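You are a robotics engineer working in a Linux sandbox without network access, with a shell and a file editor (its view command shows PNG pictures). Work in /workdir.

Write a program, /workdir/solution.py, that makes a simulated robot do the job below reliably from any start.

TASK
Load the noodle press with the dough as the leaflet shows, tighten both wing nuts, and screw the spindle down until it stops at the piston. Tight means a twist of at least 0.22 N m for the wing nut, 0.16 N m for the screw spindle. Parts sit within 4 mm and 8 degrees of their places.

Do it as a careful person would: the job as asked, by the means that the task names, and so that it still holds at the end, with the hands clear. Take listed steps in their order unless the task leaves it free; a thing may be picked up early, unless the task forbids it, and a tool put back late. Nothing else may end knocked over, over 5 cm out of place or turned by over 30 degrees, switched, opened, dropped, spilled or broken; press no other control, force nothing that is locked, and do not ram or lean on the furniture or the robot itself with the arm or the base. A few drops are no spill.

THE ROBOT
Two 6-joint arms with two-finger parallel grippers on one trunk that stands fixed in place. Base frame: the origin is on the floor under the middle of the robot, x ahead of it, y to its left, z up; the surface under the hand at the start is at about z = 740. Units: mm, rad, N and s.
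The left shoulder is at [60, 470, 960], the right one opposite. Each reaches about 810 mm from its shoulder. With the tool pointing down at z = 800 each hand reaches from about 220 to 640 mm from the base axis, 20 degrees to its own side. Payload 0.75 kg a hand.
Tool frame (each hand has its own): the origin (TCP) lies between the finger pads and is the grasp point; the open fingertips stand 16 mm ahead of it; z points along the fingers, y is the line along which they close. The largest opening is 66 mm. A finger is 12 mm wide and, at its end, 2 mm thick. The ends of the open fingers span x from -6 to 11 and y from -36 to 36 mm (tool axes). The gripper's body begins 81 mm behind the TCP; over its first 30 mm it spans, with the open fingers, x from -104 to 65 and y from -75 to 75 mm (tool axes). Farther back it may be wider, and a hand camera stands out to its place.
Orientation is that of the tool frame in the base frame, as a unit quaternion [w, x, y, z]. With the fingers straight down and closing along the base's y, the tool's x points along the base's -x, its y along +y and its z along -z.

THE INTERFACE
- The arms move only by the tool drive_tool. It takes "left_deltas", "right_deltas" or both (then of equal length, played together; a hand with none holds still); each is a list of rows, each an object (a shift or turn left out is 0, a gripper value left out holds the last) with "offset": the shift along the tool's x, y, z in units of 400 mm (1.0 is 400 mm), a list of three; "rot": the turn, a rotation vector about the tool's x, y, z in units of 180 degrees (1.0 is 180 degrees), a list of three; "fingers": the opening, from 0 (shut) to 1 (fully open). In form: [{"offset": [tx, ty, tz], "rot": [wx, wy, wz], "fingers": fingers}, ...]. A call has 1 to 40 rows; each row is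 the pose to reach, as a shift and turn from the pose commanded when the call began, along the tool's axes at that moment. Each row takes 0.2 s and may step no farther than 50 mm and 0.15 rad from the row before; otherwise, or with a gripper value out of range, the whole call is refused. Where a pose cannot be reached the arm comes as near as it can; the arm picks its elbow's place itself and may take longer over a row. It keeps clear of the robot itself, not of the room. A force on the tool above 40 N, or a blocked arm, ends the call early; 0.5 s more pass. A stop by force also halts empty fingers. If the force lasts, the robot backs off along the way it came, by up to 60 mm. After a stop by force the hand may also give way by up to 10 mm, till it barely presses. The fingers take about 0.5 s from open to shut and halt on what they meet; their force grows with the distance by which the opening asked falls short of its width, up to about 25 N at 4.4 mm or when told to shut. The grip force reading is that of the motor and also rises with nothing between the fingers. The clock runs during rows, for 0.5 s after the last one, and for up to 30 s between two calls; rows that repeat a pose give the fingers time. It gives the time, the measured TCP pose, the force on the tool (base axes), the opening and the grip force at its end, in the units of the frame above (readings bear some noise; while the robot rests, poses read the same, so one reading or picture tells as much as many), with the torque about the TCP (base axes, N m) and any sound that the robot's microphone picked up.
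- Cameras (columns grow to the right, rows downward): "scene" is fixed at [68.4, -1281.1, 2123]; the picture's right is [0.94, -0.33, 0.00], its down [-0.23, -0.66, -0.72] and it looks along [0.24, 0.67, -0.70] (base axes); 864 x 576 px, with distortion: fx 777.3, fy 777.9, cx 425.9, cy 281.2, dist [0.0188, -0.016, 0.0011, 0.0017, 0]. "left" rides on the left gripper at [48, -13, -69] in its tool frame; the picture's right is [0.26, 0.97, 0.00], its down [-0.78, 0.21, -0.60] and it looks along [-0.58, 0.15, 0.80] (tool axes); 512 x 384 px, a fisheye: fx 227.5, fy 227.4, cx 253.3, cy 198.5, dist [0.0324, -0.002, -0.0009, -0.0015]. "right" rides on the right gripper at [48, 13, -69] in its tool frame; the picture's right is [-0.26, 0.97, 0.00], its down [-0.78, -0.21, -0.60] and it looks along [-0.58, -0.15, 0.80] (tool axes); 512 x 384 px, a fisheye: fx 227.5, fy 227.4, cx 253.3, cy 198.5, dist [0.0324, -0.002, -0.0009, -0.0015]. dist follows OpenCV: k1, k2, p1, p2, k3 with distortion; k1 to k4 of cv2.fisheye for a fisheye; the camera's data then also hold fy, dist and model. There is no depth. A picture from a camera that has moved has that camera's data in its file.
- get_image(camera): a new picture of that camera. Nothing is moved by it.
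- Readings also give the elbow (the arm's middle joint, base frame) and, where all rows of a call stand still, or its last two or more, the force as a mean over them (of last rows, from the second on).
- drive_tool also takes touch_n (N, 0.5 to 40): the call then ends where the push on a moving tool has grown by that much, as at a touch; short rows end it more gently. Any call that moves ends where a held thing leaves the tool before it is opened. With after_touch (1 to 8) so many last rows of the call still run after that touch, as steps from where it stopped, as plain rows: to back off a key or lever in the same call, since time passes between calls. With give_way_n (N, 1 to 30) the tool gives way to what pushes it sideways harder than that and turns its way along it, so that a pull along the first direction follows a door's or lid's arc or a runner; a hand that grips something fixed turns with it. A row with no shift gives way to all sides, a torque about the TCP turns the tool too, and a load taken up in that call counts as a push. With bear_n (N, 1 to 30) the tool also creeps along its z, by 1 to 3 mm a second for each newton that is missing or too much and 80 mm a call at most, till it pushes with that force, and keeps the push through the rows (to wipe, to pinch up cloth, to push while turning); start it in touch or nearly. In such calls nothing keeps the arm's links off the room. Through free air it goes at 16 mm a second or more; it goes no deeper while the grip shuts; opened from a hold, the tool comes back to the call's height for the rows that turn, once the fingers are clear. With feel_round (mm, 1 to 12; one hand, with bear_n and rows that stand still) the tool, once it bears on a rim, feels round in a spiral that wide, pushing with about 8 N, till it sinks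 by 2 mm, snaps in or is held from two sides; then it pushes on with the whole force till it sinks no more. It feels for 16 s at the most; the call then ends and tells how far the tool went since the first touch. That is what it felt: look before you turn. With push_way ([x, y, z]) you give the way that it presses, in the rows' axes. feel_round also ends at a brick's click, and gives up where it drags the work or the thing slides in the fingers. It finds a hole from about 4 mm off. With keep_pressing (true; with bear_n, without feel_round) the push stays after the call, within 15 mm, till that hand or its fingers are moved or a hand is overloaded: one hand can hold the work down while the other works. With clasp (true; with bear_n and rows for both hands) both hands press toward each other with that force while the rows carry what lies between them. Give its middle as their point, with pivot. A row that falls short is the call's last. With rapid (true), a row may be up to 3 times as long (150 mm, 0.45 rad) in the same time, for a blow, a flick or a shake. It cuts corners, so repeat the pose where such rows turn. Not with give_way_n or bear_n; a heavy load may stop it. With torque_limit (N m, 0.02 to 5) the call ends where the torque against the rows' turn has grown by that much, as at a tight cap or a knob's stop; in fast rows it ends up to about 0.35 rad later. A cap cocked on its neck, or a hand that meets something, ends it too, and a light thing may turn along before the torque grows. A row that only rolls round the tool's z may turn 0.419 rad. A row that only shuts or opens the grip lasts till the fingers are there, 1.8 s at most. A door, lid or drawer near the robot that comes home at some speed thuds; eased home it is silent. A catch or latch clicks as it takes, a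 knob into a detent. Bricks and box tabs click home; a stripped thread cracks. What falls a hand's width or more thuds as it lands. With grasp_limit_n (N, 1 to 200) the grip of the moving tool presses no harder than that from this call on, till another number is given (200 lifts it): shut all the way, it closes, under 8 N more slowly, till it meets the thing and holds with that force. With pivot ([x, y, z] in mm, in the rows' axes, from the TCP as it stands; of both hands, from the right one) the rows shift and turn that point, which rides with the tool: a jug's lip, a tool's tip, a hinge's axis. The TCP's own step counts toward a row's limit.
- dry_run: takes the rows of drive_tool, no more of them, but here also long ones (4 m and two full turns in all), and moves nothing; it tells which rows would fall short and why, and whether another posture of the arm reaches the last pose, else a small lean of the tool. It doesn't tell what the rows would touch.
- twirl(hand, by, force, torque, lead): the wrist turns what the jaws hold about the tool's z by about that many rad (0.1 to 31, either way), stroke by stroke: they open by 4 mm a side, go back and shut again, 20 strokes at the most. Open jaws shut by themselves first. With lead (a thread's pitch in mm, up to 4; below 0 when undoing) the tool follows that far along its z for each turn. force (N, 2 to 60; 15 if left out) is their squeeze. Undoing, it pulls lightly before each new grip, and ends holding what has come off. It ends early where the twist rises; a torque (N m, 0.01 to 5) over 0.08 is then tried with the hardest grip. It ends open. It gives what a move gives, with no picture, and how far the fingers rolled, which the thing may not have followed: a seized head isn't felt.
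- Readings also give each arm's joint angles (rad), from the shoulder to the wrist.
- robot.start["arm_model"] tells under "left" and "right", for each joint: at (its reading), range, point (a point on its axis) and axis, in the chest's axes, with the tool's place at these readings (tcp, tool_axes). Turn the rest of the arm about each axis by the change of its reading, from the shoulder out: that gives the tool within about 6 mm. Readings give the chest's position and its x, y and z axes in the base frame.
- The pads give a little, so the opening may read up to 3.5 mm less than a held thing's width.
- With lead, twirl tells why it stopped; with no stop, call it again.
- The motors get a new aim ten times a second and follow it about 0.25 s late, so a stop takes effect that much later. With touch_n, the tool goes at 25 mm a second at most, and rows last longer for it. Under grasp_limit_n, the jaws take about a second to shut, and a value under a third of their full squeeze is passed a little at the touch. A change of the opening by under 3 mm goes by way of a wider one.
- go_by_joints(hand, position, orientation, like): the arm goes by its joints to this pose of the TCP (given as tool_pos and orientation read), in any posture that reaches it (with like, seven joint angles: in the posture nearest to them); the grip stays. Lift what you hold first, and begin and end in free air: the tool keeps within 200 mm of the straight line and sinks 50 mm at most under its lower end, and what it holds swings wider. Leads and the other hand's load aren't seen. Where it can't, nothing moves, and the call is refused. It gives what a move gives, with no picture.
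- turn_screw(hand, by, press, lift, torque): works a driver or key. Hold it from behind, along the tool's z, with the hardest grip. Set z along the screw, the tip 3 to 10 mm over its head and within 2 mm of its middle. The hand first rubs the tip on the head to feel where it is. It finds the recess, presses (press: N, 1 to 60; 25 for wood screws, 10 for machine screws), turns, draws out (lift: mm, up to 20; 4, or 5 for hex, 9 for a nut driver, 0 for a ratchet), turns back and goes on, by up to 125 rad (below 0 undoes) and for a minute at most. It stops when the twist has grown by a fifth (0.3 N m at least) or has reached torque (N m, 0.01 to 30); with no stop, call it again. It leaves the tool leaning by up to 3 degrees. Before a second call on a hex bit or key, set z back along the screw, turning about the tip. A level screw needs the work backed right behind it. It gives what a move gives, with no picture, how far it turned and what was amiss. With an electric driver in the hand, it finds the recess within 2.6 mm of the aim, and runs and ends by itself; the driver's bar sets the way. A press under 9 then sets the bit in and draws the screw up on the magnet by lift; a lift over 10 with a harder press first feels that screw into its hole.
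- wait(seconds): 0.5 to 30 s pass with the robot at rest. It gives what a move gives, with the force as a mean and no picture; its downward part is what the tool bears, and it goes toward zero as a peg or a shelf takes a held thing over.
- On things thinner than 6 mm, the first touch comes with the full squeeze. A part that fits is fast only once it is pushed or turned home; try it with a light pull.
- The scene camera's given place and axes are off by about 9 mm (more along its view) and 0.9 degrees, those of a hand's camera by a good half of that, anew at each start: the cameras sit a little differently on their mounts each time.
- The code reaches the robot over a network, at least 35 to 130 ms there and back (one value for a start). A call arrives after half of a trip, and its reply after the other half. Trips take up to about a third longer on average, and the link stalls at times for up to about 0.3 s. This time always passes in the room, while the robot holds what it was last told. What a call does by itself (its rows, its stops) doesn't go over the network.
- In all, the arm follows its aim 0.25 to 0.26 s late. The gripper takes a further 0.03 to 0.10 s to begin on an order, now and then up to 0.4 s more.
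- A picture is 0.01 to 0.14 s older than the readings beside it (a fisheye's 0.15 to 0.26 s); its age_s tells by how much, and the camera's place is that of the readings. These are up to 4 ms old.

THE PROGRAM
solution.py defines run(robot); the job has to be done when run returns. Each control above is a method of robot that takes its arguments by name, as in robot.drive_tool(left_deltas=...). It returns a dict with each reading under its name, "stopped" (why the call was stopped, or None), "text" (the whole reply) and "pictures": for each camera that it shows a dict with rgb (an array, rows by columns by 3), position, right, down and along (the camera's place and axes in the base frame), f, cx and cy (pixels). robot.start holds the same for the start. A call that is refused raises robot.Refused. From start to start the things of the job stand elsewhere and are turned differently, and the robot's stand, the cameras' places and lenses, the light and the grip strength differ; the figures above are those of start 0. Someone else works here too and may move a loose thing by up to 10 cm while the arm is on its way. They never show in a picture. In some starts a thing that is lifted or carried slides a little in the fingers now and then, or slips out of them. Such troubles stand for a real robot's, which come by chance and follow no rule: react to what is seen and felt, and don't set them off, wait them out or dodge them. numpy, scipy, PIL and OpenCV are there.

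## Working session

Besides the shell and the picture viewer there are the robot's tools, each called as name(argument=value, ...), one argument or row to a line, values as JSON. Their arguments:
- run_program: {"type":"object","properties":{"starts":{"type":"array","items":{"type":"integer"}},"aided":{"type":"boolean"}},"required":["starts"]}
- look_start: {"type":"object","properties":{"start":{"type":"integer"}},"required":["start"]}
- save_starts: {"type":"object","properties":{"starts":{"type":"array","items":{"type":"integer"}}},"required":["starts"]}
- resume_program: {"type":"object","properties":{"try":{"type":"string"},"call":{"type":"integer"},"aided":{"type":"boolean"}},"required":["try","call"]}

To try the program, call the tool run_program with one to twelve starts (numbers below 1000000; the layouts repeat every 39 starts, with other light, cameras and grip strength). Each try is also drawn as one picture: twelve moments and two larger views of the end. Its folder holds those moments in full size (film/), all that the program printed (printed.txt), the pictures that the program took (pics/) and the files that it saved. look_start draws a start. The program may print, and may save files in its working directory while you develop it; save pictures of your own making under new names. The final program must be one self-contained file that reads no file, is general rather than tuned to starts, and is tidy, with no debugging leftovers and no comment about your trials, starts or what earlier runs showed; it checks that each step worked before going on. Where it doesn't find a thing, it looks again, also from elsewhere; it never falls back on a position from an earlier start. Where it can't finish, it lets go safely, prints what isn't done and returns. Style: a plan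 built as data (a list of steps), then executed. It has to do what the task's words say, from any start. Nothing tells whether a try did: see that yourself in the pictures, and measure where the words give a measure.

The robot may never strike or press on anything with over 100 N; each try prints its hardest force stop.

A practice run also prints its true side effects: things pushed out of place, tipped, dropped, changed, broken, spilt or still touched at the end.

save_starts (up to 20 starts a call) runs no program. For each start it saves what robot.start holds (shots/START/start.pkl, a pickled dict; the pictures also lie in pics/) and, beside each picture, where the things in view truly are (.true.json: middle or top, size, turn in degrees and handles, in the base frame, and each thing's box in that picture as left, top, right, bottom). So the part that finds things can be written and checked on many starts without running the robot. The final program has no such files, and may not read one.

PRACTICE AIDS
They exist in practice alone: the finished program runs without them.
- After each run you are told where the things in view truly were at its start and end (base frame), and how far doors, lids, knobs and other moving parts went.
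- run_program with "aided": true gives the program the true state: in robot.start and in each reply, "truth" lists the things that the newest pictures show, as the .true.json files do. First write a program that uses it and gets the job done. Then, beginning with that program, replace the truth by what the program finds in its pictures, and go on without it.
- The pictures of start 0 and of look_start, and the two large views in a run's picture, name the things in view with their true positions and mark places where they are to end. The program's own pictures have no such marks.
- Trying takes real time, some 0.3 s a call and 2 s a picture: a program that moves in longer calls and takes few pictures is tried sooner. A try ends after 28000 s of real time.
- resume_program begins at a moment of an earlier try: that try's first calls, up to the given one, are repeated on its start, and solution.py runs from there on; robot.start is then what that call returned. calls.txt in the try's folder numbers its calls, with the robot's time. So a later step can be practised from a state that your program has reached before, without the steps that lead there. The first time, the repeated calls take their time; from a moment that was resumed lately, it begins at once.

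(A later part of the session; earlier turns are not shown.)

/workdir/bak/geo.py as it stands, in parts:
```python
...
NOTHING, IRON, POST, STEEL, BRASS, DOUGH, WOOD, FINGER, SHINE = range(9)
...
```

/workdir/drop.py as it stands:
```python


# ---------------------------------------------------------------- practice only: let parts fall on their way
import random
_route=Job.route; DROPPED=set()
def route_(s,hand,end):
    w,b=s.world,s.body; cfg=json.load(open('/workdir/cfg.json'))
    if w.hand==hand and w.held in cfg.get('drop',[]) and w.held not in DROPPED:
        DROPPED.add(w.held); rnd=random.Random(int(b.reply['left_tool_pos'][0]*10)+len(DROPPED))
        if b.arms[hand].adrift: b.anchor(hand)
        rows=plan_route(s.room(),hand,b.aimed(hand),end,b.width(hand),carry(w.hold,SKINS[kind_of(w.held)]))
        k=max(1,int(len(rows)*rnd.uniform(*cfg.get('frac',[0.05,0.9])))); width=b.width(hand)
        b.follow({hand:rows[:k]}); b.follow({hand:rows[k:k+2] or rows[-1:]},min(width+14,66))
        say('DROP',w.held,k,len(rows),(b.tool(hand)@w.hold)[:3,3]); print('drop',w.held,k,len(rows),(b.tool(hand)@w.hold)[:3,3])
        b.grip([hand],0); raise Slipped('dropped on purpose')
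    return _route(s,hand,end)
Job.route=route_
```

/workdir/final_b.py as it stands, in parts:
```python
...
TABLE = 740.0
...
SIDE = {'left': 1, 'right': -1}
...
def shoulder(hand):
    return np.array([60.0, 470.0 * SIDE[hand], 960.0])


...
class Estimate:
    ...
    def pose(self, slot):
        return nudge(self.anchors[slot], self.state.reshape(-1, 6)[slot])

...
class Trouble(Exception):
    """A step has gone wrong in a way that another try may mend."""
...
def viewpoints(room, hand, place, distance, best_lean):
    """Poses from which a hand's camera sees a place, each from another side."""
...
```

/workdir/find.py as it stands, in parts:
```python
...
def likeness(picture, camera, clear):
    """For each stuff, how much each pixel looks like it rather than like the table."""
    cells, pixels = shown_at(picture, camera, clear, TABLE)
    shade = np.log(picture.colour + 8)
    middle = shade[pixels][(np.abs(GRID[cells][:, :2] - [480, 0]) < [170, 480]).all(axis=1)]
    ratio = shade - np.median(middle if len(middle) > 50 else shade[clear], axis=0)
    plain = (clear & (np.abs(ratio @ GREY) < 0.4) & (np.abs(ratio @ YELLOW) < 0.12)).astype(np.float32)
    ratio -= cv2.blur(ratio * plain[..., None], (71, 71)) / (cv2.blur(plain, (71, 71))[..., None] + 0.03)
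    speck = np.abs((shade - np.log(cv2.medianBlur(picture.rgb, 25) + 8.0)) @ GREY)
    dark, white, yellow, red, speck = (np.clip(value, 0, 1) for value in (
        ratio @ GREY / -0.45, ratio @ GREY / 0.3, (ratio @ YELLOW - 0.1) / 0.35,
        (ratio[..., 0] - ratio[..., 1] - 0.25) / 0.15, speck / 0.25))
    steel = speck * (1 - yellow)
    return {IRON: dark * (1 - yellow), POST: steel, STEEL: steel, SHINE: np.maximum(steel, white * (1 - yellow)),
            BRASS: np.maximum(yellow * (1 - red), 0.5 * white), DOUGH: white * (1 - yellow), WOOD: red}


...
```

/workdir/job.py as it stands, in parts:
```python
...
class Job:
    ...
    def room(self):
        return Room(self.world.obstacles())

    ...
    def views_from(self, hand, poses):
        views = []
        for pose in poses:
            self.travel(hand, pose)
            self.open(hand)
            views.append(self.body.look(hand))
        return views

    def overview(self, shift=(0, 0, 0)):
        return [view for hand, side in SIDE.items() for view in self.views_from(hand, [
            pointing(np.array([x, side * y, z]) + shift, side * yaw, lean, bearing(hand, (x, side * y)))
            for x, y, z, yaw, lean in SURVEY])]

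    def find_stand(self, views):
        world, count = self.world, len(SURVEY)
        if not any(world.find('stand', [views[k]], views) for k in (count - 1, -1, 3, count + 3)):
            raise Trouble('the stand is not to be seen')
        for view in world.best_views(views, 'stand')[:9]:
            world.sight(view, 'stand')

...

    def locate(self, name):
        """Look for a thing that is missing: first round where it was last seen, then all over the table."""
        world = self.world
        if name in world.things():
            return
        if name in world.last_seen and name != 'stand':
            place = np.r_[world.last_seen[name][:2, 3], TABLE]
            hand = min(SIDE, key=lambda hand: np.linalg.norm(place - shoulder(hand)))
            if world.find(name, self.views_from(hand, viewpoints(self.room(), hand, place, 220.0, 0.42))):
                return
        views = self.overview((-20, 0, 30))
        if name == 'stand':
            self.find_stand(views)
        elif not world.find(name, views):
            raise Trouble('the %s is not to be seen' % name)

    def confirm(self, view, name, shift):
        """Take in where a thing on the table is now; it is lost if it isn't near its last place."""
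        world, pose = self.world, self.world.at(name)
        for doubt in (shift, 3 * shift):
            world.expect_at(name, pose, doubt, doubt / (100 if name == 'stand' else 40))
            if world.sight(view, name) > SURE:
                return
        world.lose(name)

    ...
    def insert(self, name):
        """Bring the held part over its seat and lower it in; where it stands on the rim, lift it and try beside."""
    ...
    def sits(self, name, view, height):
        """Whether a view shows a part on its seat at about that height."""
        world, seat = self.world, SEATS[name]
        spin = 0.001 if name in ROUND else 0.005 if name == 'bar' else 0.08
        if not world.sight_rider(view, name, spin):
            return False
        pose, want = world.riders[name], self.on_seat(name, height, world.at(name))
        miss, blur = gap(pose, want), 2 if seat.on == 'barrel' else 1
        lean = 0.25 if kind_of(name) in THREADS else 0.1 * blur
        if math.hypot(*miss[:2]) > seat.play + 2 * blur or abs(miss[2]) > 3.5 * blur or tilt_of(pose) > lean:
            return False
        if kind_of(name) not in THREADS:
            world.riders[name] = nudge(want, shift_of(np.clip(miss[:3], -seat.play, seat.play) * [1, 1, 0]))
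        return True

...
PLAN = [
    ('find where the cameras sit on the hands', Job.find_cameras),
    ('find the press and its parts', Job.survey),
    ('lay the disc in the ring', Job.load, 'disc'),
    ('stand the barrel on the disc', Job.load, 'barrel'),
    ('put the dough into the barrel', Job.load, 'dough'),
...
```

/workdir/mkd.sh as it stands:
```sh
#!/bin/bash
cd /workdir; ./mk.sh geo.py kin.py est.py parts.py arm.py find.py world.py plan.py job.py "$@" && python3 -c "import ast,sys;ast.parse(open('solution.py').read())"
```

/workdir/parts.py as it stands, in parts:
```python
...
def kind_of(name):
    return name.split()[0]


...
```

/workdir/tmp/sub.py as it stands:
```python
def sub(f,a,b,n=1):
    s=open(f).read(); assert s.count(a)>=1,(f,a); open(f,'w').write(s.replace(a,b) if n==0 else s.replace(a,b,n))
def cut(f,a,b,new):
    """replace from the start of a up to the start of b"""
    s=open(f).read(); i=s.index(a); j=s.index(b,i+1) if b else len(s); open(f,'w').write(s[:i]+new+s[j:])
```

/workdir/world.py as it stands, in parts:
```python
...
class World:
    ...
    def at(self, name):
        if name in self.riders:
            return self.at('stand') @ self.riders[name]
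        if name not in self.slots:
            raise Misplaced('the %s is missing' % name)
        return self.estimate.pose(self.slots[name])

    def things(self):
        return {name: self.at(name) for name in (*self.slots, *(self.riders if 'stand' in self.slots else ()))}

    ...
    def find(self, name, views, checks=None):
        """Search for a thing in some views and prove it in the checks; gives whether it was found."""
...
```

```bash
cd /workdir && sed -n '/STEP 8/,$p' runs/053_start228/trace.txt | cut -c1-170
```

```text
#38 t524 STEP 8 set the first wing nut on its stud
#44 t554   sight nut 1 p21 0.58 [ 315.1 -199.3] -126.5 d [0.2 0.2] TRUE [326.0, -202.0] z-8.0 yaw-32.0 tilt58
#44 t554   sight nut 1 p21 0.62 [ 314.8 -199.4] -126.6 d [-0.2 -0.1] TRUE [326.0, -202.0] z-8.0 yaw-32.0 tilt58
#44 t554   sight nut 1 p21 0.48 [ 314.7 -199.3] -126.5 d [-0.1  0.1] TRUE [326.0, -202.0] z-8.0 yaw-32.0 tilt58
#44 t554  find nut 1 True
#44 t554  plan nut 1 right merit -9.8 lean 29 side -16 yaw 0
#44 t554  plan nut 1 right merit -9.8 lean 29 side -16 yaw 0
#47 t589   sight nut 1 p22 0.29 [ 314.7 -199.3] 53.5 d [0. 0.] TRUE [326.0, -202.0] z-8.0 yaw-32.0 tilt58
#47 t589   sight nut 1 p22 0.32 [ 314.7 -199.3] 53.5 d [0. 0.] TRUE [326.0, -202.0] z-8.0 yaw-32.0 tilt58
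#47 t589 RECOVER the nut 1 is not where it was
#55 t606   sight nut 1 p25 0.51 [ 319.5 -198.2] 144.9 d [-0.1  0.2] TRUE [326.0, -202.0] z-8.0 yaw-32.0 tilt58
#55 t606   sight nut 1 p25 0.60 [ 319.7 -197.5] 144.9 d [0.2 0.7] TRUE [326.0, -202.0] z-8.0 yaw-32.0 tilt58
#55 t606   sight nut 1 p25 0.57 [ 319.8 -197.8] 144.8 d [ 0.  -0.2] TRUE [326.0, -202.0] z-8.0 yaw-32.0 tilt58
#55 t606  find nut 1 True
#55 t606  plan nut 1 right merit 7.5 lean -49 side 0 yaw -90
#58 t644   sight nut 1 p26 0.70 [ 319.6 -197. ] 147.2 d [-0.2  0.8] TRUE [326.0, -202.0] z-8.0 yaw-32.0 tilt58
#59 t647   alight hop30 [ 0.8  0.7  0.5  0.3 -0.2  0.1] F [0.0, 0.8, 1.5]
#60 t647   sight nut 1 p27 0.71 [ 319.9 -196.9] 147.5 d [0.3 0. ] TRUE [326.0, -202.0] z-8.0 yaw-32.0 tilt58
#61 t649   grip [(17.2, 31.2)] F [[-1.0, 0.0, 1.6]]
#63 t651   held nut 1 p28 0.6 0.65 0.63  d [-0.3 -0.1 -0.3 -0.   0.1 -0.1]  tilt 58.2 TRUE [326.0, -202.0] z27.0 yaw-33.0 tilt57
#65 t659   held nut 1 p29 0.61 0.7 0.7 MOVED d [-0.2 -0.1  0.4 -0.5  2.3  0.1]  tilt 2.2 TRUE [395.0, -63.0] z233.0 yaw117.0 tilt1
#65 t659   sight stand p29 0.62 [ 424.4 -113.9] 26.1 d [ 0.2 -0.1] 
#66 t662   alight hop10 [-1.   0.4  0.2 -0.  -0.1  0.1] F [1.3, 0.7, 2.5]
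#67 t662   held nut 1 p30 0.68 0.7 0.7  d [-0.   0.  -0.1 -0.1 -0.1  0. ]  tilt 0.2 TRUE [396.0, -63.0] z217.0 yaw116.0 tilt1
#67 t662   sight stand p30 0.55 [ 424.1 -114.3] 26.2 d [-0.3 -0.5] 
#68 t664   alight hop15 [ 0.5  0.3  1.2 -0.  -0.2  0.1] F [2.1, -0.3, 3.4]
#69 t664   held nut 1 p31 0.66 0.67 0.67  d [-0.2  0.1 -0.3 -0.   0.1 -0. ]  tilt 0.1 TRUE [397.0, -63.0] z202.0 yaw117.0 tilt0
#73 t669   sight stand p32 0.68 [ 424.5 -114.4] 26.0 d [ 0.4 -0.1] 
#73 t669   rider nut 1 p32 0.6 0.63 0.56  d [-0.3  0.4  0.1 -0.1 -0.1  1.3] [ -0.3  58.4 202.1] tilt 0.2 TRUE [397.0, -63.0] z202.0 yaw117.0 tilt0
```

```bash
cd /workdir && python3 - <<'E'
import sys; sys.path.insert(0,'tmp')
from sub import sub,cut
cut('job.py','    def locate(self, name):','    def confirm(','''    def views_round(self, pose, distance):
        """Views of a place on the table from several sides, by the nearer hand."""
        place = np.r_[pose[:2, 3], TABLE]
        hand = min(SIDE, key=lambda hand: np.linalg.norm(place - shoulder(hand)))
        return self.views_from(hand, viewpoints(self.room(), hand, place, distance, 0.42))

    def locate(self, name):
        """Look for a thing that is missing: first round where it was last seen, then all over the table.

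        A nut is so small that it takes a closer look to tell how it lies.
        """
        world = self.world
        if name in world.things():
            return
        if name == 'stand':
            return self.find_stand(self.overview((-20, 0, 30)))
        views = self.views_round(world.last_seen[name], 220.0) if name in world.last_seen else []
        if not (views and world.find(name, views)):
            views = self.overview((-20, 0, 30))
            world.find(name, views)
        if kind_of(name) == 'nut' and name in world.things():
            world.find(name, views + self.views_round(world.at(name), 70.0))
        if name not in world.things():
            raise Trouble('the %s is not to be seen' % name)

''')
sub('job.py','''        return False



PLAN''','''        return False


PLAN''')
E
echo '{"last":15,"drop":["nut 1","nut 2"],"frac":[0.02,0.9]}' > cfg.json; ./mkd.sh debug.py drop.py
```

```text
(no output)
```

run_program(
  starts=[400,401,402,403,404,405,406,407,408,409,410,411],
  aided=true,
)

```text
start 400: the program ran to its end; ended at 1247 s after 589 calls; force stops 0; side effects: none; picture: runs/054_start400/film.png
truly, at the start (base frame, mm): noodle disc middle [698.0, 292.0, 782.0], turned 114.0 degrees; press barrel middle [337.0, 254.0, 775.0], turned 60.0 degrees; rice dough roll middle [434.0, 240.0, 762.0], turned 8.0 degrees; piston middle [375.0, -99.0, 762.0], turned -122.0 degrees; bridge bar middle [495.0, -201.0, 750.0], turned -2.0 degrees; wing nut middle [383.0, -204.0, 752.0], turned 158.0 degrees; wing nut middle [564.0, -269.0, 752.0], turned -142.0 degrees; screw spindle middle [722.0, 237.0, 786.0], turned 24.0 degrees; press stand middle [544.0, 70.0, 844.0], turned -90.0 degrees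; steel saucer middle [420.0, 390.0, 745.0], turned 90.0 degrees; parts block middle [710.0, 264.0, 760.0], turned -66.0 degrees
truly, at the end (base frame, mm): press barrel middle [517.0, 67.0, 862.0], turned 51.0 degrees; piston middle [518.0, 67.0, 894.0], turned -84.0 degrees; bridge bar middle [518.0, 67.0, 931.0], turned 92.0 degrees; wing nut middle [520.0, 9.0, 947.0], turned -113.0 degrees; wing nut middle [516.0, 125.0, 947.0], turned -129.0 degrees; screw spindle middle [518.0, 67.0, 963.0], turned -67.0 degrees; steel saucer middle [420.0, 390.0, 745.0], turned 90.0 degrees; press stand middle [543.0, 68.0, 844.0], turned -88.0 degrees
drop nut 1 5 22 [ 532.3 -181.2  868.4]
While trying to set the first wing nut on its stud: dropped on purpose.
  #162
drop nut 2 5 22 [ 363.7 -231.2  933.8]
While trying to set the second wing nut on its stud: dropped on purpose.
  #327
0@0 1@4 2@33 3@52 4@71 5@91 6@112 7@132 8@152 9@235 10@313 11@360 12@451 13@472 14@570 15@587 end@589 t1247 cpu306 pics121

start 401: the program ran to its end; ended at 1243 s after 546 calls; force stops 0; side effects: none; picture: runs/054_start401/film.png
truly, at the start (base frame, mm): noodle disc middle [532.0, 307.0, 782.0], turned 77.0 degrees; press barrel middle [325.0, 92.0, 775.0], turned -157.0 degrees; rice dough roll middle [645.0, 89.0, 762.0], turned 5.0 degrees; piston middle [382.0, -236.0, 762.0], turned 52.0 degrees; bridge bar middle [502.0, -243.0, 750.0], turned -33.0 degrees; wing nut middle [309.0, -189.0, 752.0], turned 142.0 degrees; wing nut middle [513.0, -333.0, 752.0], turned 100.0 degrees; screw spindle middle [518.0, 248.0, 786.0], turned -13.0 degrees; press stand middle [494.0, 20.0, 844.0], turned -90.0 degrees; steel saucer middle [370.0, 340.0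, 745.0], turned 90.0 degrees; parts block middle [525.0, 278.0, 760.0], turned -103.0 degrees
truly, at the end (base frame, mm): press barrel middle [470.0, 19.0, 862.0], turned -150.0 degrees; piston middle [471.0, 19.0, 894.0], turned 94.0 degrees; bridge bar middle [470.0, 20.0, 931.0], turned -88.0 degrees; wing nut middle [468.0, 77.0, 947.0], turned 44.0 degrees; wing nut middle [472.0, -39.0, 947.0], turned -78.0 degrees; screw spindle middle [470.0, 20.0, 963.0], turned -58.0 degrees; steel saucer middle [370.0, 340.0, 745.0], turned 90.0 degrees; parts block middle [524.0, 278.0, 760.0], turned -104.0 degrees
drop nut 1 2 13 [ 281.1 -201.   856.4]
While trying to set the first wing nut on its stud: dropped on purpose.
  #159
drop nut 2 9 13 [ 421.  -146.6  966.1]
While trying to set the second wing nut on its stud: dropped on purpose.
  #278
0@0 1@4 2@33 3@51 4@73 5@93 6@112 7@130 8@149 9@196 10@264 11@311 12@405 13@428 14@525 15@544 end@546 t1243 cpu334 pics114

start 402: the program did not end by itself; ended at 589 s after 220 calls; force stops 0; side effects: none; picture: runs/054_start402/film.png
truly, at the start (base frame, mm): noodle disc middle [578.0, 323.0, 782.0], turned 53.0 degrees; press barrel middle [412.0, 279.0, 775.0], turned -74.0 degrees; rice dough roll middle [363.0, 129.0, 762.0], turned -165.0 degrees; piston middle [351.0, 7.0, 762.0], turned -110.0 degrees; bridge bar middle [621.0, -164.0, 750.0], turned 112.0 degrees; wing nut middle [509.0, -169.0, 752.0], turned -65.0 degrees; wing nut middle [360.0, -224.0, 752.0], turned -166.0 degrees; screw spindle middle [542.0, 275.0, 786.0], turned -37.0 degrees; press stand middle [544.0, 70.0, 844.0], turned -90.0 degrees; steel saucer middle [420.0, 390.0, 745.0], turned 90.0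 degrees
truly, at the end (base frame, mm): press barrel middle [377.0, -92.0, 862.0], turned -102.0 degrees; piston middle [377.0, -92.0, 894.0], turned -169.0 degrees; bridge bar middle [376.0, -92.0, 931.0], turned 87.0 degrees; wing nut middle [509.0, -169.0, 752.0], turned -65.0 degrees; wing nut middle [618.0, -389.0, 749.0], turned 179.0 degrees; screw spindle middle [542.0, 275.0, 786.0], turned -37.0 degrees; press stand middle [401.0, -93.0, 844.0], turned -93.0 degrees; steel saucer middle [420.0, 390.0, 745.0], turned 90.0 degrees; parts block middle [560.0, 299.0, 760.0], turned -127.0 degrees
drop nut 1 24 44 [ 326.8 -178.6  919.1]
While trying to set the first wing nut on its stud: dropped on purpose.
  #166
While trying to set the first wing nut on its stud: the nut 1 is not to be seen.
  #177
While trying to set the first wing nut on its stud: the nut 1 is not to be seen.
  #186

start 403: the program ran to its end; ended at 1262 s after 570 calls; force stops 0; side effects: none; picture: runs/054_start403/film.png
truly, at the start (base frame, mm): noodle disc middle [630.0, 325.0, 782.0], turned 61.0 degrees; press barrel middle [344.0, 69.0, 775.0], turned -165.0 degrees; rice dough roll middle [404.0, 258.0, 762.0], turned -145.0 degrees; piston middle [392.0, -40.0, 762.0], turned 145.0 degrees; bridge bar middle [539.0, -227.0, 750.0], turned -43.0 degrees; wing nut middle [405.0, -138.0, 752.0], turned -121.0 degrees; wing nut middle [323.0, -237.0, 752.0], turned -159.0 degrees; screw spindle middle [601.0, 273.0, 786.0], turned -29.0 degrees; press stand middle [544.0, 70.0, 844.0], turned -90.0 degrees; steel saucer middle [420.0, 390.0, 745.0], turned 90.0 degrees
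truly, at the end (base frame, mm): press barrel middle [518.0, 69.0, 862.0], turned -159.0 degrees; piston middle [518.0, 69.0, 894.0], turned 176.0 degrees; bridge bar middle [517.0, 69.0, 931.0], turned -88.0 degrees; wing nut middle [515.0, 126.0, 947.0], turned 71.0 degrees; wing nut middle [519.0, 10.0, 947.0], turned -138.0 degrees; screw spindle middle [517.0, 69.0, 963.0], turned -94.0 degrees; steel saucer middle [420.0, 390.0, 745.0], turned 90.0 degrees; parts block middle [614.0, 299.0, 760.0], turned -120.0 degrees; press stand middle [541.0, 69.0, 844.0], turned -88.0 degrees
drop nut 1 5 24 [ 412.2 -215.4  778.5]
While trying to slide the press within reach for screwing: dropped on purpose.
  #124
drop nut 2 4 12 [ 306.3 -236.9  885.4]
While trying to set the second wing nut on its stud: dropped on purpose.
  #311
0@0 1@4 2@33 3@52 4@71 5@93 6@112 7@173 8@192 9@211 10@299 11@344 12@434 13@458 14@550 15@568 end@570 t1262 cpu294 pics119

start 404: the program ran to its end; ended at 1346 s after 606 calls; force stops 0; side effects: none; picture: runs/054_start404/film.png
truly, at the start (base frame, mm): noodle disc middle [542.0, 307.0, 782.0], turned 65.0 degrees; press barrel middle [631.0, 148.0, 775.0], turned -167.0 degrees; rice dough roll middle [298.0, 231.0, 762.0], turned -134.0 degrees; piston middle [350.0, -181.0, 762.0], turned 144.0 degrees; bridge bar middle [296.0, -57.0, 750.0], turned -78.0 degrees; wing nut middle [351.0, -288.0, 752.0], turned 157.0 degrees; wing nut middle [402.0, -384.0, 752.0], turned 160.0 degrees; screw spindle middle [517.0, 253.0, 786.0], turned -25.0 degrees; press stand middle [494.0, 20.0, 844.0], turned -90.0 degrees; steel saucer middle [370.0, 340.0, 745.0], turned 90.0 degrees; parts block middle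 [529.0, 280.0, 760.0], turned -115.0 degrees
truly, at the end (base frame, mm): press barrel middle [469.0, 19.0, 862.0], turned -176.0 degrees; piston middle [469.0, 19.0, 894.0], turned -99.0 degrees; bridge bar middle [469.0, 18.0, 931.0], turned -89.0 degrees; wing nut middle [468.0, 77.0, 947.0], turned 102.0 degrees; wing nut middle [472.0, -39.0, 947.0], turned -138.0 degrees; screw spindle middle [469.0, 18.0, 963.0], turned -58.0 degrees; steel saucer middle [370.0, 340.0, 745.0], turned 90.0 degrees; parts block middle [529.0, 280.0, 760.0], turned -115.0 degrees; leaflet middle [699.0, -376.0, 873.0], turned -105.0 degrees
While trying to set the piston on the dough: the piston is not where it was.
  #94
While trying to slide the press within reach for screwing: the bar is not to be made out in the fingers.
  #128
drop nut 1 1 16 [ 399.8 -245.9  794.5]
While trying to set the first wing nut on its stud: dropped on purpose.
  #198
drop nut 2 2 15 [ 420.  -327.9  843.3]
While trying to set the second wing nut on its stud: dropped on purpose.
  #359
0@0 1@4 2@33 3@54 4@73 5@90 6@120 7@169 8@188 9@249 10@348 11@392 12@472 13@494 14@584 15@604 end@606 t1346 cpu395 pics132

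start 405: the program ran to its end; ended at 1220 s after 543 calls; force stops 0; side effects: none; picture: runs/054_start405/film.png
truly, at the start (base frame, mm): noodle disc middle [651.0, 116.0, 782.0], turned 99.0 degrees; press barrel middle [313.0, 89.0, 775.0], turned -159.0 degrees; rice dough roll middle [454.0, 427.0, 762.0], turned -39.0 degrees; piston middle [316.0, -275.0, 762.0], turned 4.0 degrees; bridge bar middle [531.0, -308.0, 750.0], turned -3.0 degrees; wing nut middle [443.0, -357.0, 752.0], turned 12.0 degrees; wing nut middle [301.0, -474.0, 752.0], turned -105.0 degrees; screw spindle middle [660.0, 56.0, 786.0], turned 9.0 degrees; press stand middle [494.0, -30.0, 844.0], turned -90.0 degrees; steel saucer middle [370.0, 290.0, 745.0], turned 90.0 degrees; parts block middle [655.0, 86.0, 760.0], turned -81.0 degrees; leaflet middle [778.0, -333.0, 873.0], turned -98.0 degrees
truly, at the end (base frame, mm): press barrel middle [471.0, -31.0, 862.0], turned -177.0 degrees; piston middle [471.0, -31.0, 894.0], turned 146.0 degrees; bridge bar middle [471.0, -31.0, 931.0], turned 91.0 degrees; wing nut middle [470.0, 27.0, 947.0], turned -107.0 degrees; wing nut middle [472.0, -89.0, 947.0], turned -138.0 degrees; screw spindle middle [471.0, -31.0, 963.0], turned -59.0 degrees; steel saucer middle [370.0, 290.0, 745.0], turned 90.0 degrees; press stand middle [495.0, -30.0, 844.0], turned -89.0 degrees
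drop nut 1 8 14 [ 457.7 -116.7  945.7]
While trying to set the first wing nut on its stud: dropped on purpose.
  #153
drop nut 2 8 14 [ 425.1 -260.5  943.8]
While trying to set the second wing nut on its stud: dropped on purpose.
  #292
0@0 1@4 2@33 3@51 4@69 5@87 6@106 7@124 8@143 9@187 10@280 11@325 12@412 13@433 14@522 15@541 end@543 t1220 cpu350 pics112

start 406: the program ran to its end; ended at 1253 s after 553 calls; force stops 0; side effects: none; picture: runs/054_start406/film.png
truly, at the start (base frame, mm): noodle disc middle [550.0, 204.0, 782.0], turned 117.0 degrees; press barrel middle [343.0, -52.0, 775.0], turned 82.0 degrees; rice dough roll middle [333.0, 103.0, 762.0], turned 120.0 degrees; piston middle [327.0, -211.0, 762.0], turned 66.0 degrees; bridge bar middle [522.0, -355.0, 750.0], turned 117.0 degrees; wing nut middle [298.0, -321.0, 752.0], turned -8.0 degrees; wing nut middle [430.0, -317.0, 752.0], turned 55.0 degrees; screw spindle middle [576.0, 150.0, 786.0], turned 27.0 degrees; press stand middle [494.0, -80.0, 844.0], turned -90.0 degrees; steel saucer middle [370.0, 240.0, 745.0], turned 90.0 degrees; parts block middle [563.0, 177.0, 760.0], turned -63.0 degrees; leaflet middle [747.0, -269.0, 873.0], turned -81.0 degrees
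truly, at the end (base frame, mm): press barrel middle [469.0, -81.0, 862.0], turned 144.0 degrees; piston middle [469.0, -82.0, 894.0], turned 23.0 degrees; bridge bar middle [468.0, -82.0, 931.0], turned 93.0 degrees; wing nut middle [471.0, -139.0, 947.0], turned 38.0 degrees; wing nut middle [466.0, -23.0, 947.0], turned 44.0 degrees; screw spindle middle [468.0, -82.0, 963.0], turned -56.0 degrees; steel saucer middle [370.0, 240.0, 745.0], turned 90.0 degrees; press stand middle [493.0, -80.0, 844.0], turned -88.0 degrees; parts block middle [562.0, 177.0, 760.0], turned -64.0 degrees
drop nut 1 1 13 [ 446.5 -291.9  833.9]
While trying to set the first wing nut on its stud: dropped on purpose.
  #175
drop nut 2 3 15 [ 345.1 -279.4  883. ]
While trying to set the second wing nut on its stud: dropped on purpose.
  #297
0@0 1@4 2@33 3@71 4@90 5@108 6@127 7@145 8@164 9@208 10@285 11@330 12@421 13@441 14@530 15@551 end@553 t1253 cpu323 pics117

start 407: the program ran to its end; ended at 1277 s after 582 calls; force stops 0; side effects: none; picture: runs/054_start407/film.png
truly, at the start (base frame, mm): noodle disc middle [450.0, 264.0, 782.0], turned 89.0 degrees; press barrel middle [580.0, 138.0, 775.0], turned 95.0 degrees; rice dough roll middle [379.0, 437.0, 762.0], turned 9.0 degrees; piston middle [283.0, 28.0, 762.0], turned -160.0 degrees; bridge bar middle [523.0, -366.0, 750.0], turned 68.0 degrees; wing nut middle [343.0, -148.0, 752.0], turned -87.0 degrees; wing nut middle [358.0, -208.0, 752.0], turned 18.0 degrees; screw spindle middle [448.0, 204.0, 786.0], turned -1.0 degrees; press stand middle [444.0, 20.0, 844.0], turned -90.0 degrees; parts block middle [449.0, 234.0, 760.0], turned -91.0 degrees; steel saucer middle [320.0, 340.0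, 745.0], turned 90.0 degrees
truly, at the end (base frame, mm): press barrel middle [420.0, 20.0, 862.0], turned 76.0 degrees; piston middle [420.0, 20.0, 894.0], turned 156.0 degrees; bridge bar middle [419.0, 20.0, 931.0], turned 91.0 degrees; wing nut middle [418.0, 78.0, 947.0], turned -128.0 degrees; wing nut middle [421.0, -38.0, 947.0], turned 45.0 degrees; screw spindle middle [419.0, 20.0, 963.0], turned 87.0 degrees; steel saucer middle [320.0, 340.0, 745.0], turned 90.0 degrees; parts block middle [448.0, 234.0, 760.0], turned -92.0 degrees; press stand middle [444.0, 21.0, 844.0], turned -88.0 degrees
While trying to put the dough into the barrel: the dough is not where it was.
  #73
drop nut 1 2 12 [ 294.9 -167.1  854.4]
While trying to set the first wing nut on its stud: dropped on purpose.
  #169
drop nut 2 7 13 [ 300.8 -175.7  927.4]
While trying to set the second wing nut on its stud: dropped on purpose.
  #311
0@0 1@4 2@33 3@51 4@71 5@99 6@117 7@135 8@158 9@208 10@299 11@344 12@440 13@461 14@561 15@580 end@582 t1277 cpu303 pics117

start 408: the program ran to its end; ended at 1400 s after 612 calls; force stops 0; side effects: none; picture: runs/054_start408/film.png
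truly, at the start (base frame, mm): noodle disc middle [634.0, 195.0, 782.0], turned 83.0 degrees; press barrel middle [355.0, -1.0, 775.0], turned -155.0 degrees; rice dough roll middle [538.0, 328.0, 762.0], turned -180.0 degrees; piston middle [507.0, -248.0, 762.0], turned -11.0 degrees; bridge bar middle [635.0, -307.0, 750.0], turned 128.0 degrees; wing nut middle [406.0, -159.0, 752.0], turned 102.0 degrees; wing nut middle [444.0, -304.0, 752.0], turned 47.0 degrees; screw spindle middle [627.0, 135.0, 786.0], turned -7.0 degrees; press stand middle [544.0, -30.0, 844.0], turned -90.0 degrees; steel saucer middle [420.0, 290.0, 745.0], turned 90.0 degrees; parts block middle [631.0, 165.0, 760.0], turned -97.0 degrees
truly, at the end (base frame, mm): press barrel middle [521.0, -31.0, 862.0], turned -157.0 degrees; piston middle [520.0, -32.0, 894.0], turned 10.0 degrees; bridge bar middle [521.0, -32.0, 931.0], turned -88.0 degrees; wing nut middle [523.0, -90.0, 947.0], turned -141.0 degrees; wing nut middle [519.0, 26.0, 947.0], turned 12.0 degrees; screw spindle middle [521.0, -32.0, 963.0], turned -38.0 degrees
While trying to lay the disc in the ring: stopped in row 8 (left hand): the held thing left the tool; the commanded pose is now the measured one.
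  #42
drop nut 2 24 30 [ 382.5 -376.7  788. ]
While trying to slide the press within reach for screwing: dropped on purpose.
  #146
drop nut 1 11 13 [408.3 -51.5 972.1]
While trying to set the first wing nut on its stud: dropped on purpose.
  #213
While trying to tighten the first wing nut: the fingers have missed the nut 1.
  #263
0@0 1@4 2@33 3@71 4@94 5@113 6@134 7@179 8@203 9@253 10@365 11@384 12@473 13@495 14@589 15@610 end@612 t1400 cpu368 pics122

start 409: the program ran to its end; ended at 1265 s after 572 calls; force stops 0; side effects: none; picture: runs/054_start409/film.png
truly, at the start (base frame, mm): noodle disc middle [546.0, 228.0, 782.0], turned 125.0 degrees; press barrel middle [376.0, -15.0, 775.0], turned 12.0 degrees; rice dough roll middle [359.0, 104.0, 762.0], turned 162.0 degrees; piston middle [357.0, -143.0, 762.0], turned -87.0 degrees; bridge bar middle [583.0, -331.0, 750.0], turned 144.0 degrees; wing nut middle [486.0, -239.0, 752.0], turned -160.0 degrees; wing nut middle [396.0, -343.0, 752.0], turned 63.0 degrees; screw spindle middle [581.0, 179.0, 786.0], turned 35.0 degrees; press stand middle [544.0, -30.0, 844.0], turned -90.0 degrees; steel saucer middle [420.0, 290.0, 745.0], turned 90.0 degrees; parts block middle [563.0, 204.0, 760.0], turned -55.0 degrees
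truly, at the end (base frame, mm): press barrel middle [522.0, -33.0, 862.0], turned 9.0 degrees; piston middle [521.0, -34.0, 894.0], turned -31.0 degrees; bridge bar middle [521.0, -33.0, 931.0], turned -88.0 degrees; wing nut middle [520.0, 26.0, 947.0], turned 43.0 degrees; wing nut middle [523.0, -90.0, 947.0], turned -145.0 degrees; screw spindle middle [521.0, -33.0, 963.0], turned -38.0 degrees; steel saucer middle [420.0, 290.0, 745.0], turned 90.0 degrees; parts block middle [563.0, 204.0, 760.0], turned -55.0 degrees
drop nut 1 5 20 [ 506.  -172.9  832.9]
While trying to set the first wing nut on its stud: dropped on purpose.
  #155
drop nut 2 7 12 [ 421.8 -197.9  950.7]
While trying to set the second wing nut on its stud: dropped on purpose.
  #301
0@0 1@4 2@33 3@53 4@71 5@90 6@108 7@126 8@145 9@188 10@289 11@335 12@435 13@457 14@549 15@570 end@572 t1265 cpu333 pics113

start 410: the program ran to its end; ended at 1410 s after 437 calls; force stops 0; side effects: none; picture: runs/054_start410/film.png
truly, at the start (base frame, mm): noodle disc middle [474.0, 293.0, 782.0], turned 74.0 degrees; press barrel middle [287.0, 199.0, 775.0], turned 27.0 degrees; rice dough roll middle [433.0, 444.0, 762.0], turned 47.0 degrees; piston middle [306.0, -60.0, 762.0], turned 5.0 degrees; bridge bar middle [468.0, -213.0, 750.0], turned 109.0 degrees; wing nut middle [363.0, -224.0, 752.0], turned 159.0 degrees; wing nut middle [376.0, -321.0, 752.0], turned -135.0 degrees; screw spindle middle [458.0, 235.0, 786.0], turned -16.0 degrees; press stand middle [444.0, 20.0, 844.0], turned -90.0 degrees; steel saucer middle [320.0, 340.0, 745.0], turned 90.0 degrees; parts block middle [466.0, 264.0, 760.0], turned -106.0 degrees; leaflet middle [684.0, -311.0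, 873.0], turned -81.0 degrees
truly, at the end (base frame, mm): press barrel middle [421.0, 21.0, 862.0], turned 30.0 degrees; piston middle [422.0, 21.0, 894.0], turned 92.0 degrees; bridge bar middle [421.0, 19.0, 931.0], turned 91.0 degrees; wing nut middle [538.0, -30.0, 748.0], turned -127.0 degrees; wing nut middle [420.0, 78.0, 947.0], turned -168.0 degrees; screw spindle middle [458.0, 235.0, 786.0], turned -16.0 degrees; steel saucer middle [320.0, 340.0, 745.0], turned 90.0 degrees; parts block middle [466.0, 264.0, 760.0], turned -106.0 degrees; leaflet middle [684.0, -311.0, 873.0], turned -81.0 degrees; press stand middle [446.0, 21.0, 844.0], turned -89.0 degrees
drop nut 1 6 15 [ 474.8 -132.2  875.4]
While trying to set the first wing nut on its stud: dropped on purpose.
  #153
drop nut 2 8 16 [ 454.5 -164.3  887.9]
While trying to set the second wing nut on its stud: dropped on purpose.
  #291
While trying to set the second wing nut on its stud: the nut 2 lies where no hand can take hold of it.
  #306
While trying to set the second wing nut on its stud: the nut 2 lies where no hand can take hold of it.
  #315
While trying to set the second wing nut on its stud: the nut 2 lies where no hand can take hold of it.
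  #355
While trying to set the second wing nut on its stud: the nut 2 lies where no hand can take hold of it.
  #394
While trying to set the second wing nut on its stud: the nut 2 lies where no hand can take hold of it.
  #407
While trying to set the second wing nut on its stud: the nut 2 lies where no hand can take hold of it.
FAILED set the second wing nut on its stud
0@0 1@4 2@33 3@52 4@70 5@87 6@106 7@123 8@142 9@187 10@279 end@437 t1410 cpu1290 pics137

start 411: the program did not end by itself; ended at 689 s after 237 calls; force stops 0; side effects: press die on the floor; picture: runs/054_start411/film.png
truly, at the start (base frame, mm): noodle disc middle [548.0, 270.0, 782.0], turned 92.0 degrees; press barrel middle [289.0, 69.0, 775.0], turned 38.0 degrees; rice dough roll middle [350.0, 422.0, 762.0], turned -100.0 degrees; piston middle [305.0, -191.0, 762.0], turned -10.0 degrees; bridge bar middle [478.0, -220.0, 750.0], turned 121.0 degrees; wing nut middle [308.0, -272.0, 752.0], turned 23.0 degrees; wing nut middle [418.0, -345.0, 752.0], turned 45.0 degrees; screw spindle middle [549.0, 210.0, 786.0], turned 2.0 degrees; press stand middle [444.0, -30.0, 844.0], turned -90.0 degrees; steel saucer middle [320.0, 290.0, 745.0], turned 90.0 degrees; parts block middle [548.0, 240.0, 760.0], turned -88.0 degrees; leaflet middle [688.0, -202.0, 873.0], turned -80.0 degrees
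truly, at the end (base frame, mm): press barrel middle [283.0, 69.0, 775.0], turned 40.0 degrees; rice dough roll middle [350.0, 422.0, 762.0], turned -100.0 degrees; piston middle [305.0, -191.0, 762.0], turned -10.0 degrees; bridge bar middle [478.0, -220.0, 750.0], turned 121.0 degrees; wing nut middle [308.0, -272.0, 752.0], turned 23.0 degrees; wing nut middle [418.0, -345.0, 752.0], turned 45.0 degrees; screw spindle middle [549.0, 210.0, 786.0], turned 2.0 degrees; press stand middle [444.0, -30.0, 844.0], turned -90.0 degrees; steel saucer middle [320.0, 290.0, 745.0], turned 90.0 degrees; parts block middle [548.0, 240.0, 760.0], turned -88.0 degrees; leaflet middle [688.0, -202.0, 873.0], turned -80.0 degrees
While trying to lay the disc in the ring: stopped in row 38 (left hand): the held thing left the tool; the commanded pose is now the measured one.
  #42
While trying to lay the disc in the ring: the disc is not to be seen.
  #77
While trying to lay the disc in the ring: the disc is not to be seen.
  #109
While trying to lay the disc in the ring: the disc is not to be seen.
  #141
While trying to lay the disc in the ring: the disc is not to be seen.
  #173
While trying to lay the disc in the ring: the disc is not to be seen.
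  #205
```

```bash
cd /workdir; for s in 402 411; do echo == $s; ls runs/054_start$s; tail -5 runs/054_start$s/printed.txt; tail -12 runs/054_start$s/trace.txt | cut -c1-170; tail -4 runs/054_start$s/calls.txt; ls -la --time-style=full-iso runs/054_start$s/{trace.txt,calls.txt,film.png,solution.py}; done; free -g; nproc
```

```text
== 402
calls.txt
ck0.pkl
ck1.pkl
ck2.pkl
ck3.pkl
ck4.pkl
ck5.pkl
ck6.pkl
ck7.pkl
ck8.pkl
film
film.png
pics
printed.txt
solution.py
trace.txt
  #166
While trying to set the first wing nut on its stud: the nut 1 is not to be seen.
  #177
While trying to set the first wing nut on its stud: the nut 1 is not to be seen.
  #186
#175 t351   sight nut 1 p63 0.68 [347.3  -5.4] 80.3 d [0.  0.1] TRUE [509.0, -169.0] z0.0 yaw-65.0 tilt0
#175 t351  find nut 1 True
#177 t387  find nut 1 False
#177 t387 RECOVER the nut 1 is not to be seen
#184 t433   sight nut 1 p67 0.42 [347.5  -5.2] 81.4 d [ 0.1 -0.1] TRUE [509.0, -169.0] z0.0 yaw-65.0 tilt0
#184 t433   sight nut 1 p67 0.24 [347.5  -5.2] 81.4 d [0. 0.] TRUE [509.0, -169.0] z0.0 yaw-65.0 tilt0
#184 t433   sight nut 1 p67 0.62 [347.4  -5.2] 81.4 d [-0.1  0.1] TRUE [509.0, -169.0] z0.0 yaw-65.0 tilt0
#184 t433  find nut 1 True
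#186 t470  find nut 1 False
#186 t470 RECOVER the nut 1 is not to be seen
#193 t515  find nut 1 False
#220 t588   sight nut 1 p83 0.52 [ 617.5 -374.4] -4.4 d [ 0.8 -0.1] TRUE [618.0, -389.0] z-6.0 yaw179.0 tilt90
217 584.8 s drive_tool
218 584.9 s get_image
219 588.4 s drive_tool
220 588.5 s get_image
-rw-r--r-- 1 agent agent    4827 1970-01-01 00:00:00.000000000 +0000 runs/054_start402/calls.txt
-rw-r--r-- 1 agent agent 1456426 1970-01-01 00:00:00.000000000 +0000 runs/054_start402/film.png
-rw-r--r-- 1 agent agent  118987 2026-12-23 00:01:40.220893630 +0000 runs/054_start402/solution.py
-rw-r--r-- 1 agent agent   14566 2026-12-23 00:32:05.625969563 +0000 runs/054_start402/trace.txt
== 411
calls.txt
ck0.pkl
ck1.pkl
ck2.pkl
film
film.png
pics
printed.txt
solution.py
trace.txt
  #141
While trying to lay the disc in the ring: the disc is not to be seen.
  #173
While trying to lay the disc in the ring: the disc is not to be seen.
  #205
#109 t275  find disc False
#109 t275 RECOVER the disc is not to be seen
#116 t321  find disc False
#141 t379  find disc False
#141 t379 RECOVER the disc is not to be seen
#148 t426  find disc False
#173 t483  find disc False
#173 t483 RECOVER the disc is not to be seen
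#180 t528  find disc False
#205 t585  find disc False
#205 t585 RECOVER the disc is not to be seen
#212 t630  find disc False
234 685.3 s drive_tool
235 685.4 s get_image
236 688.7 s drive_tool
237 688.8 s get_image
-rw-r--r-- 1 agent agent    5196 1970-01-01 00:00:00.000000000 +0000 runs/054_start411/calls.txt
-rw-r--r-- 1 agent agent 1229404 1970-01-01 00:00:00.000000000 +0000 runs/054_start411/film.png
-rw-r--r-- 1 agent agent  118987 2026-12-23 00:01:36.825073051 +0000 runs/054_start411/solution.py
-rw-r--r-- 1 agent agent    5784 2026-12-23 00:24:15.097949717 +0000 runs/054_start411/trace.txt
               total        used        free      shared  buff/cache   available
Mem:               3           0           3           0           0           3
Swap:              0           0           0
2
```

```bash
cd /workdir && python3 - <<'E'
import sys; sys.path.insert(0,'tmp')
from sub import sub
sub('find.py','''    steel = speck * (1 - yellow)
    return {IRON: dark * (1 - yellow), POST: steel, STEEL: steel, SHINE: np.maximum(steel, white * (1 - yellow)),''','''    steel = speck * (1 - yellow)
    return {IRON: dark * (1 - yellow), POST: steel, STEEL: steel, SHINE: np.maximum(steel, white * (1 - yellow)),''')
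sub('find.py',"(np.clip(value, 0, 1) for value in (","(np.clip(value, 0, 1).astype(np.float16) for value in (")
E
python3 tmp/mem.py; sed -n '/STEP 2/,/RECOVER/p' runs/054_start411/trace.txt | cut -c1-170; sed -n 34,46p runs/054_start411/calls.txt; ls runs/054_start411/film
```

```text
import (84, 84)
ck (107, 107)
views 12 (184, 187)
sights (205, 213) {1: dtype('float16'), 2: dtype('float16'), 3: dtype('float16'), 9: dtype('float16'), 4: dtype('float16'), 5: dtype('float16'), 7: dtype('float16')}
True (251, 265) 3
True (253, 283) 2
True (254, 284) 3
True (268, 322) 74
#33 t51 STEP 2 lay the disc in the ring
#33 t51  plan disc left merit 3.6 lean -49 side 0 yaw -180
#36 t89   sight disc p15 0.76 [547.9 277.2] 75.0 d [0.1 2.1] TRUE [548.0, 270.0] z40.0 yaw92.0 tilt0
#37 t92   alight hop30 [-0.3 -0.3 -0.  -0.3  0.1 -0.1] F [-8.1, 0.0, 2.7]
#38 t92   sight disc p16 0.95 [548.  277.3] 75.0 d [0.1 0.1] TRUE [548.0, 270.0] z40.0 yaw92.0 tilt0
#39 t94   grip [(51.6, 27.0)] F [[-2.3, 0.2, 1.5]]
#41 t96   held disc p17 0.84  d [-0.  -0.2  0.   0.   0.1  0. ]  tilt 0.6 TRUE [548.0, 271.0] z75.0 yaw92.0 tilt1
#42 t105 STOPPED stopped in row 38 (left hand): the held thing left the tool; the commanded pose is now the measured one
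#42 t105 TEXT heard: thud
#42 t105 RECOVER stopped in row 38 (left hand): the held thing left the tool; the commanded pose is now the measured one
34 85.0 s drive_tool
35 89.2 s drive_tool
36 89.2 s get_image
37 92.1 s drive_tool
38 92.1 s get_image
39 93.9 s drive_tool
40 95.5 s drive_tool
41 95.5 s get_image
42 105.2 s drive_tool
43 106.3 s drive_tool
44 107.7 s drive_tool
45 108.5 s go_by_joints
46 113.1 s drive_tool
00_0s.png
01_22s.png
02_42s.png
03_92s.png
04_124s.png
05_162s.png
06_240s.png
07_309s.png
08_413s.png
09_516s.png
10_617s.png
11_689s.png
```

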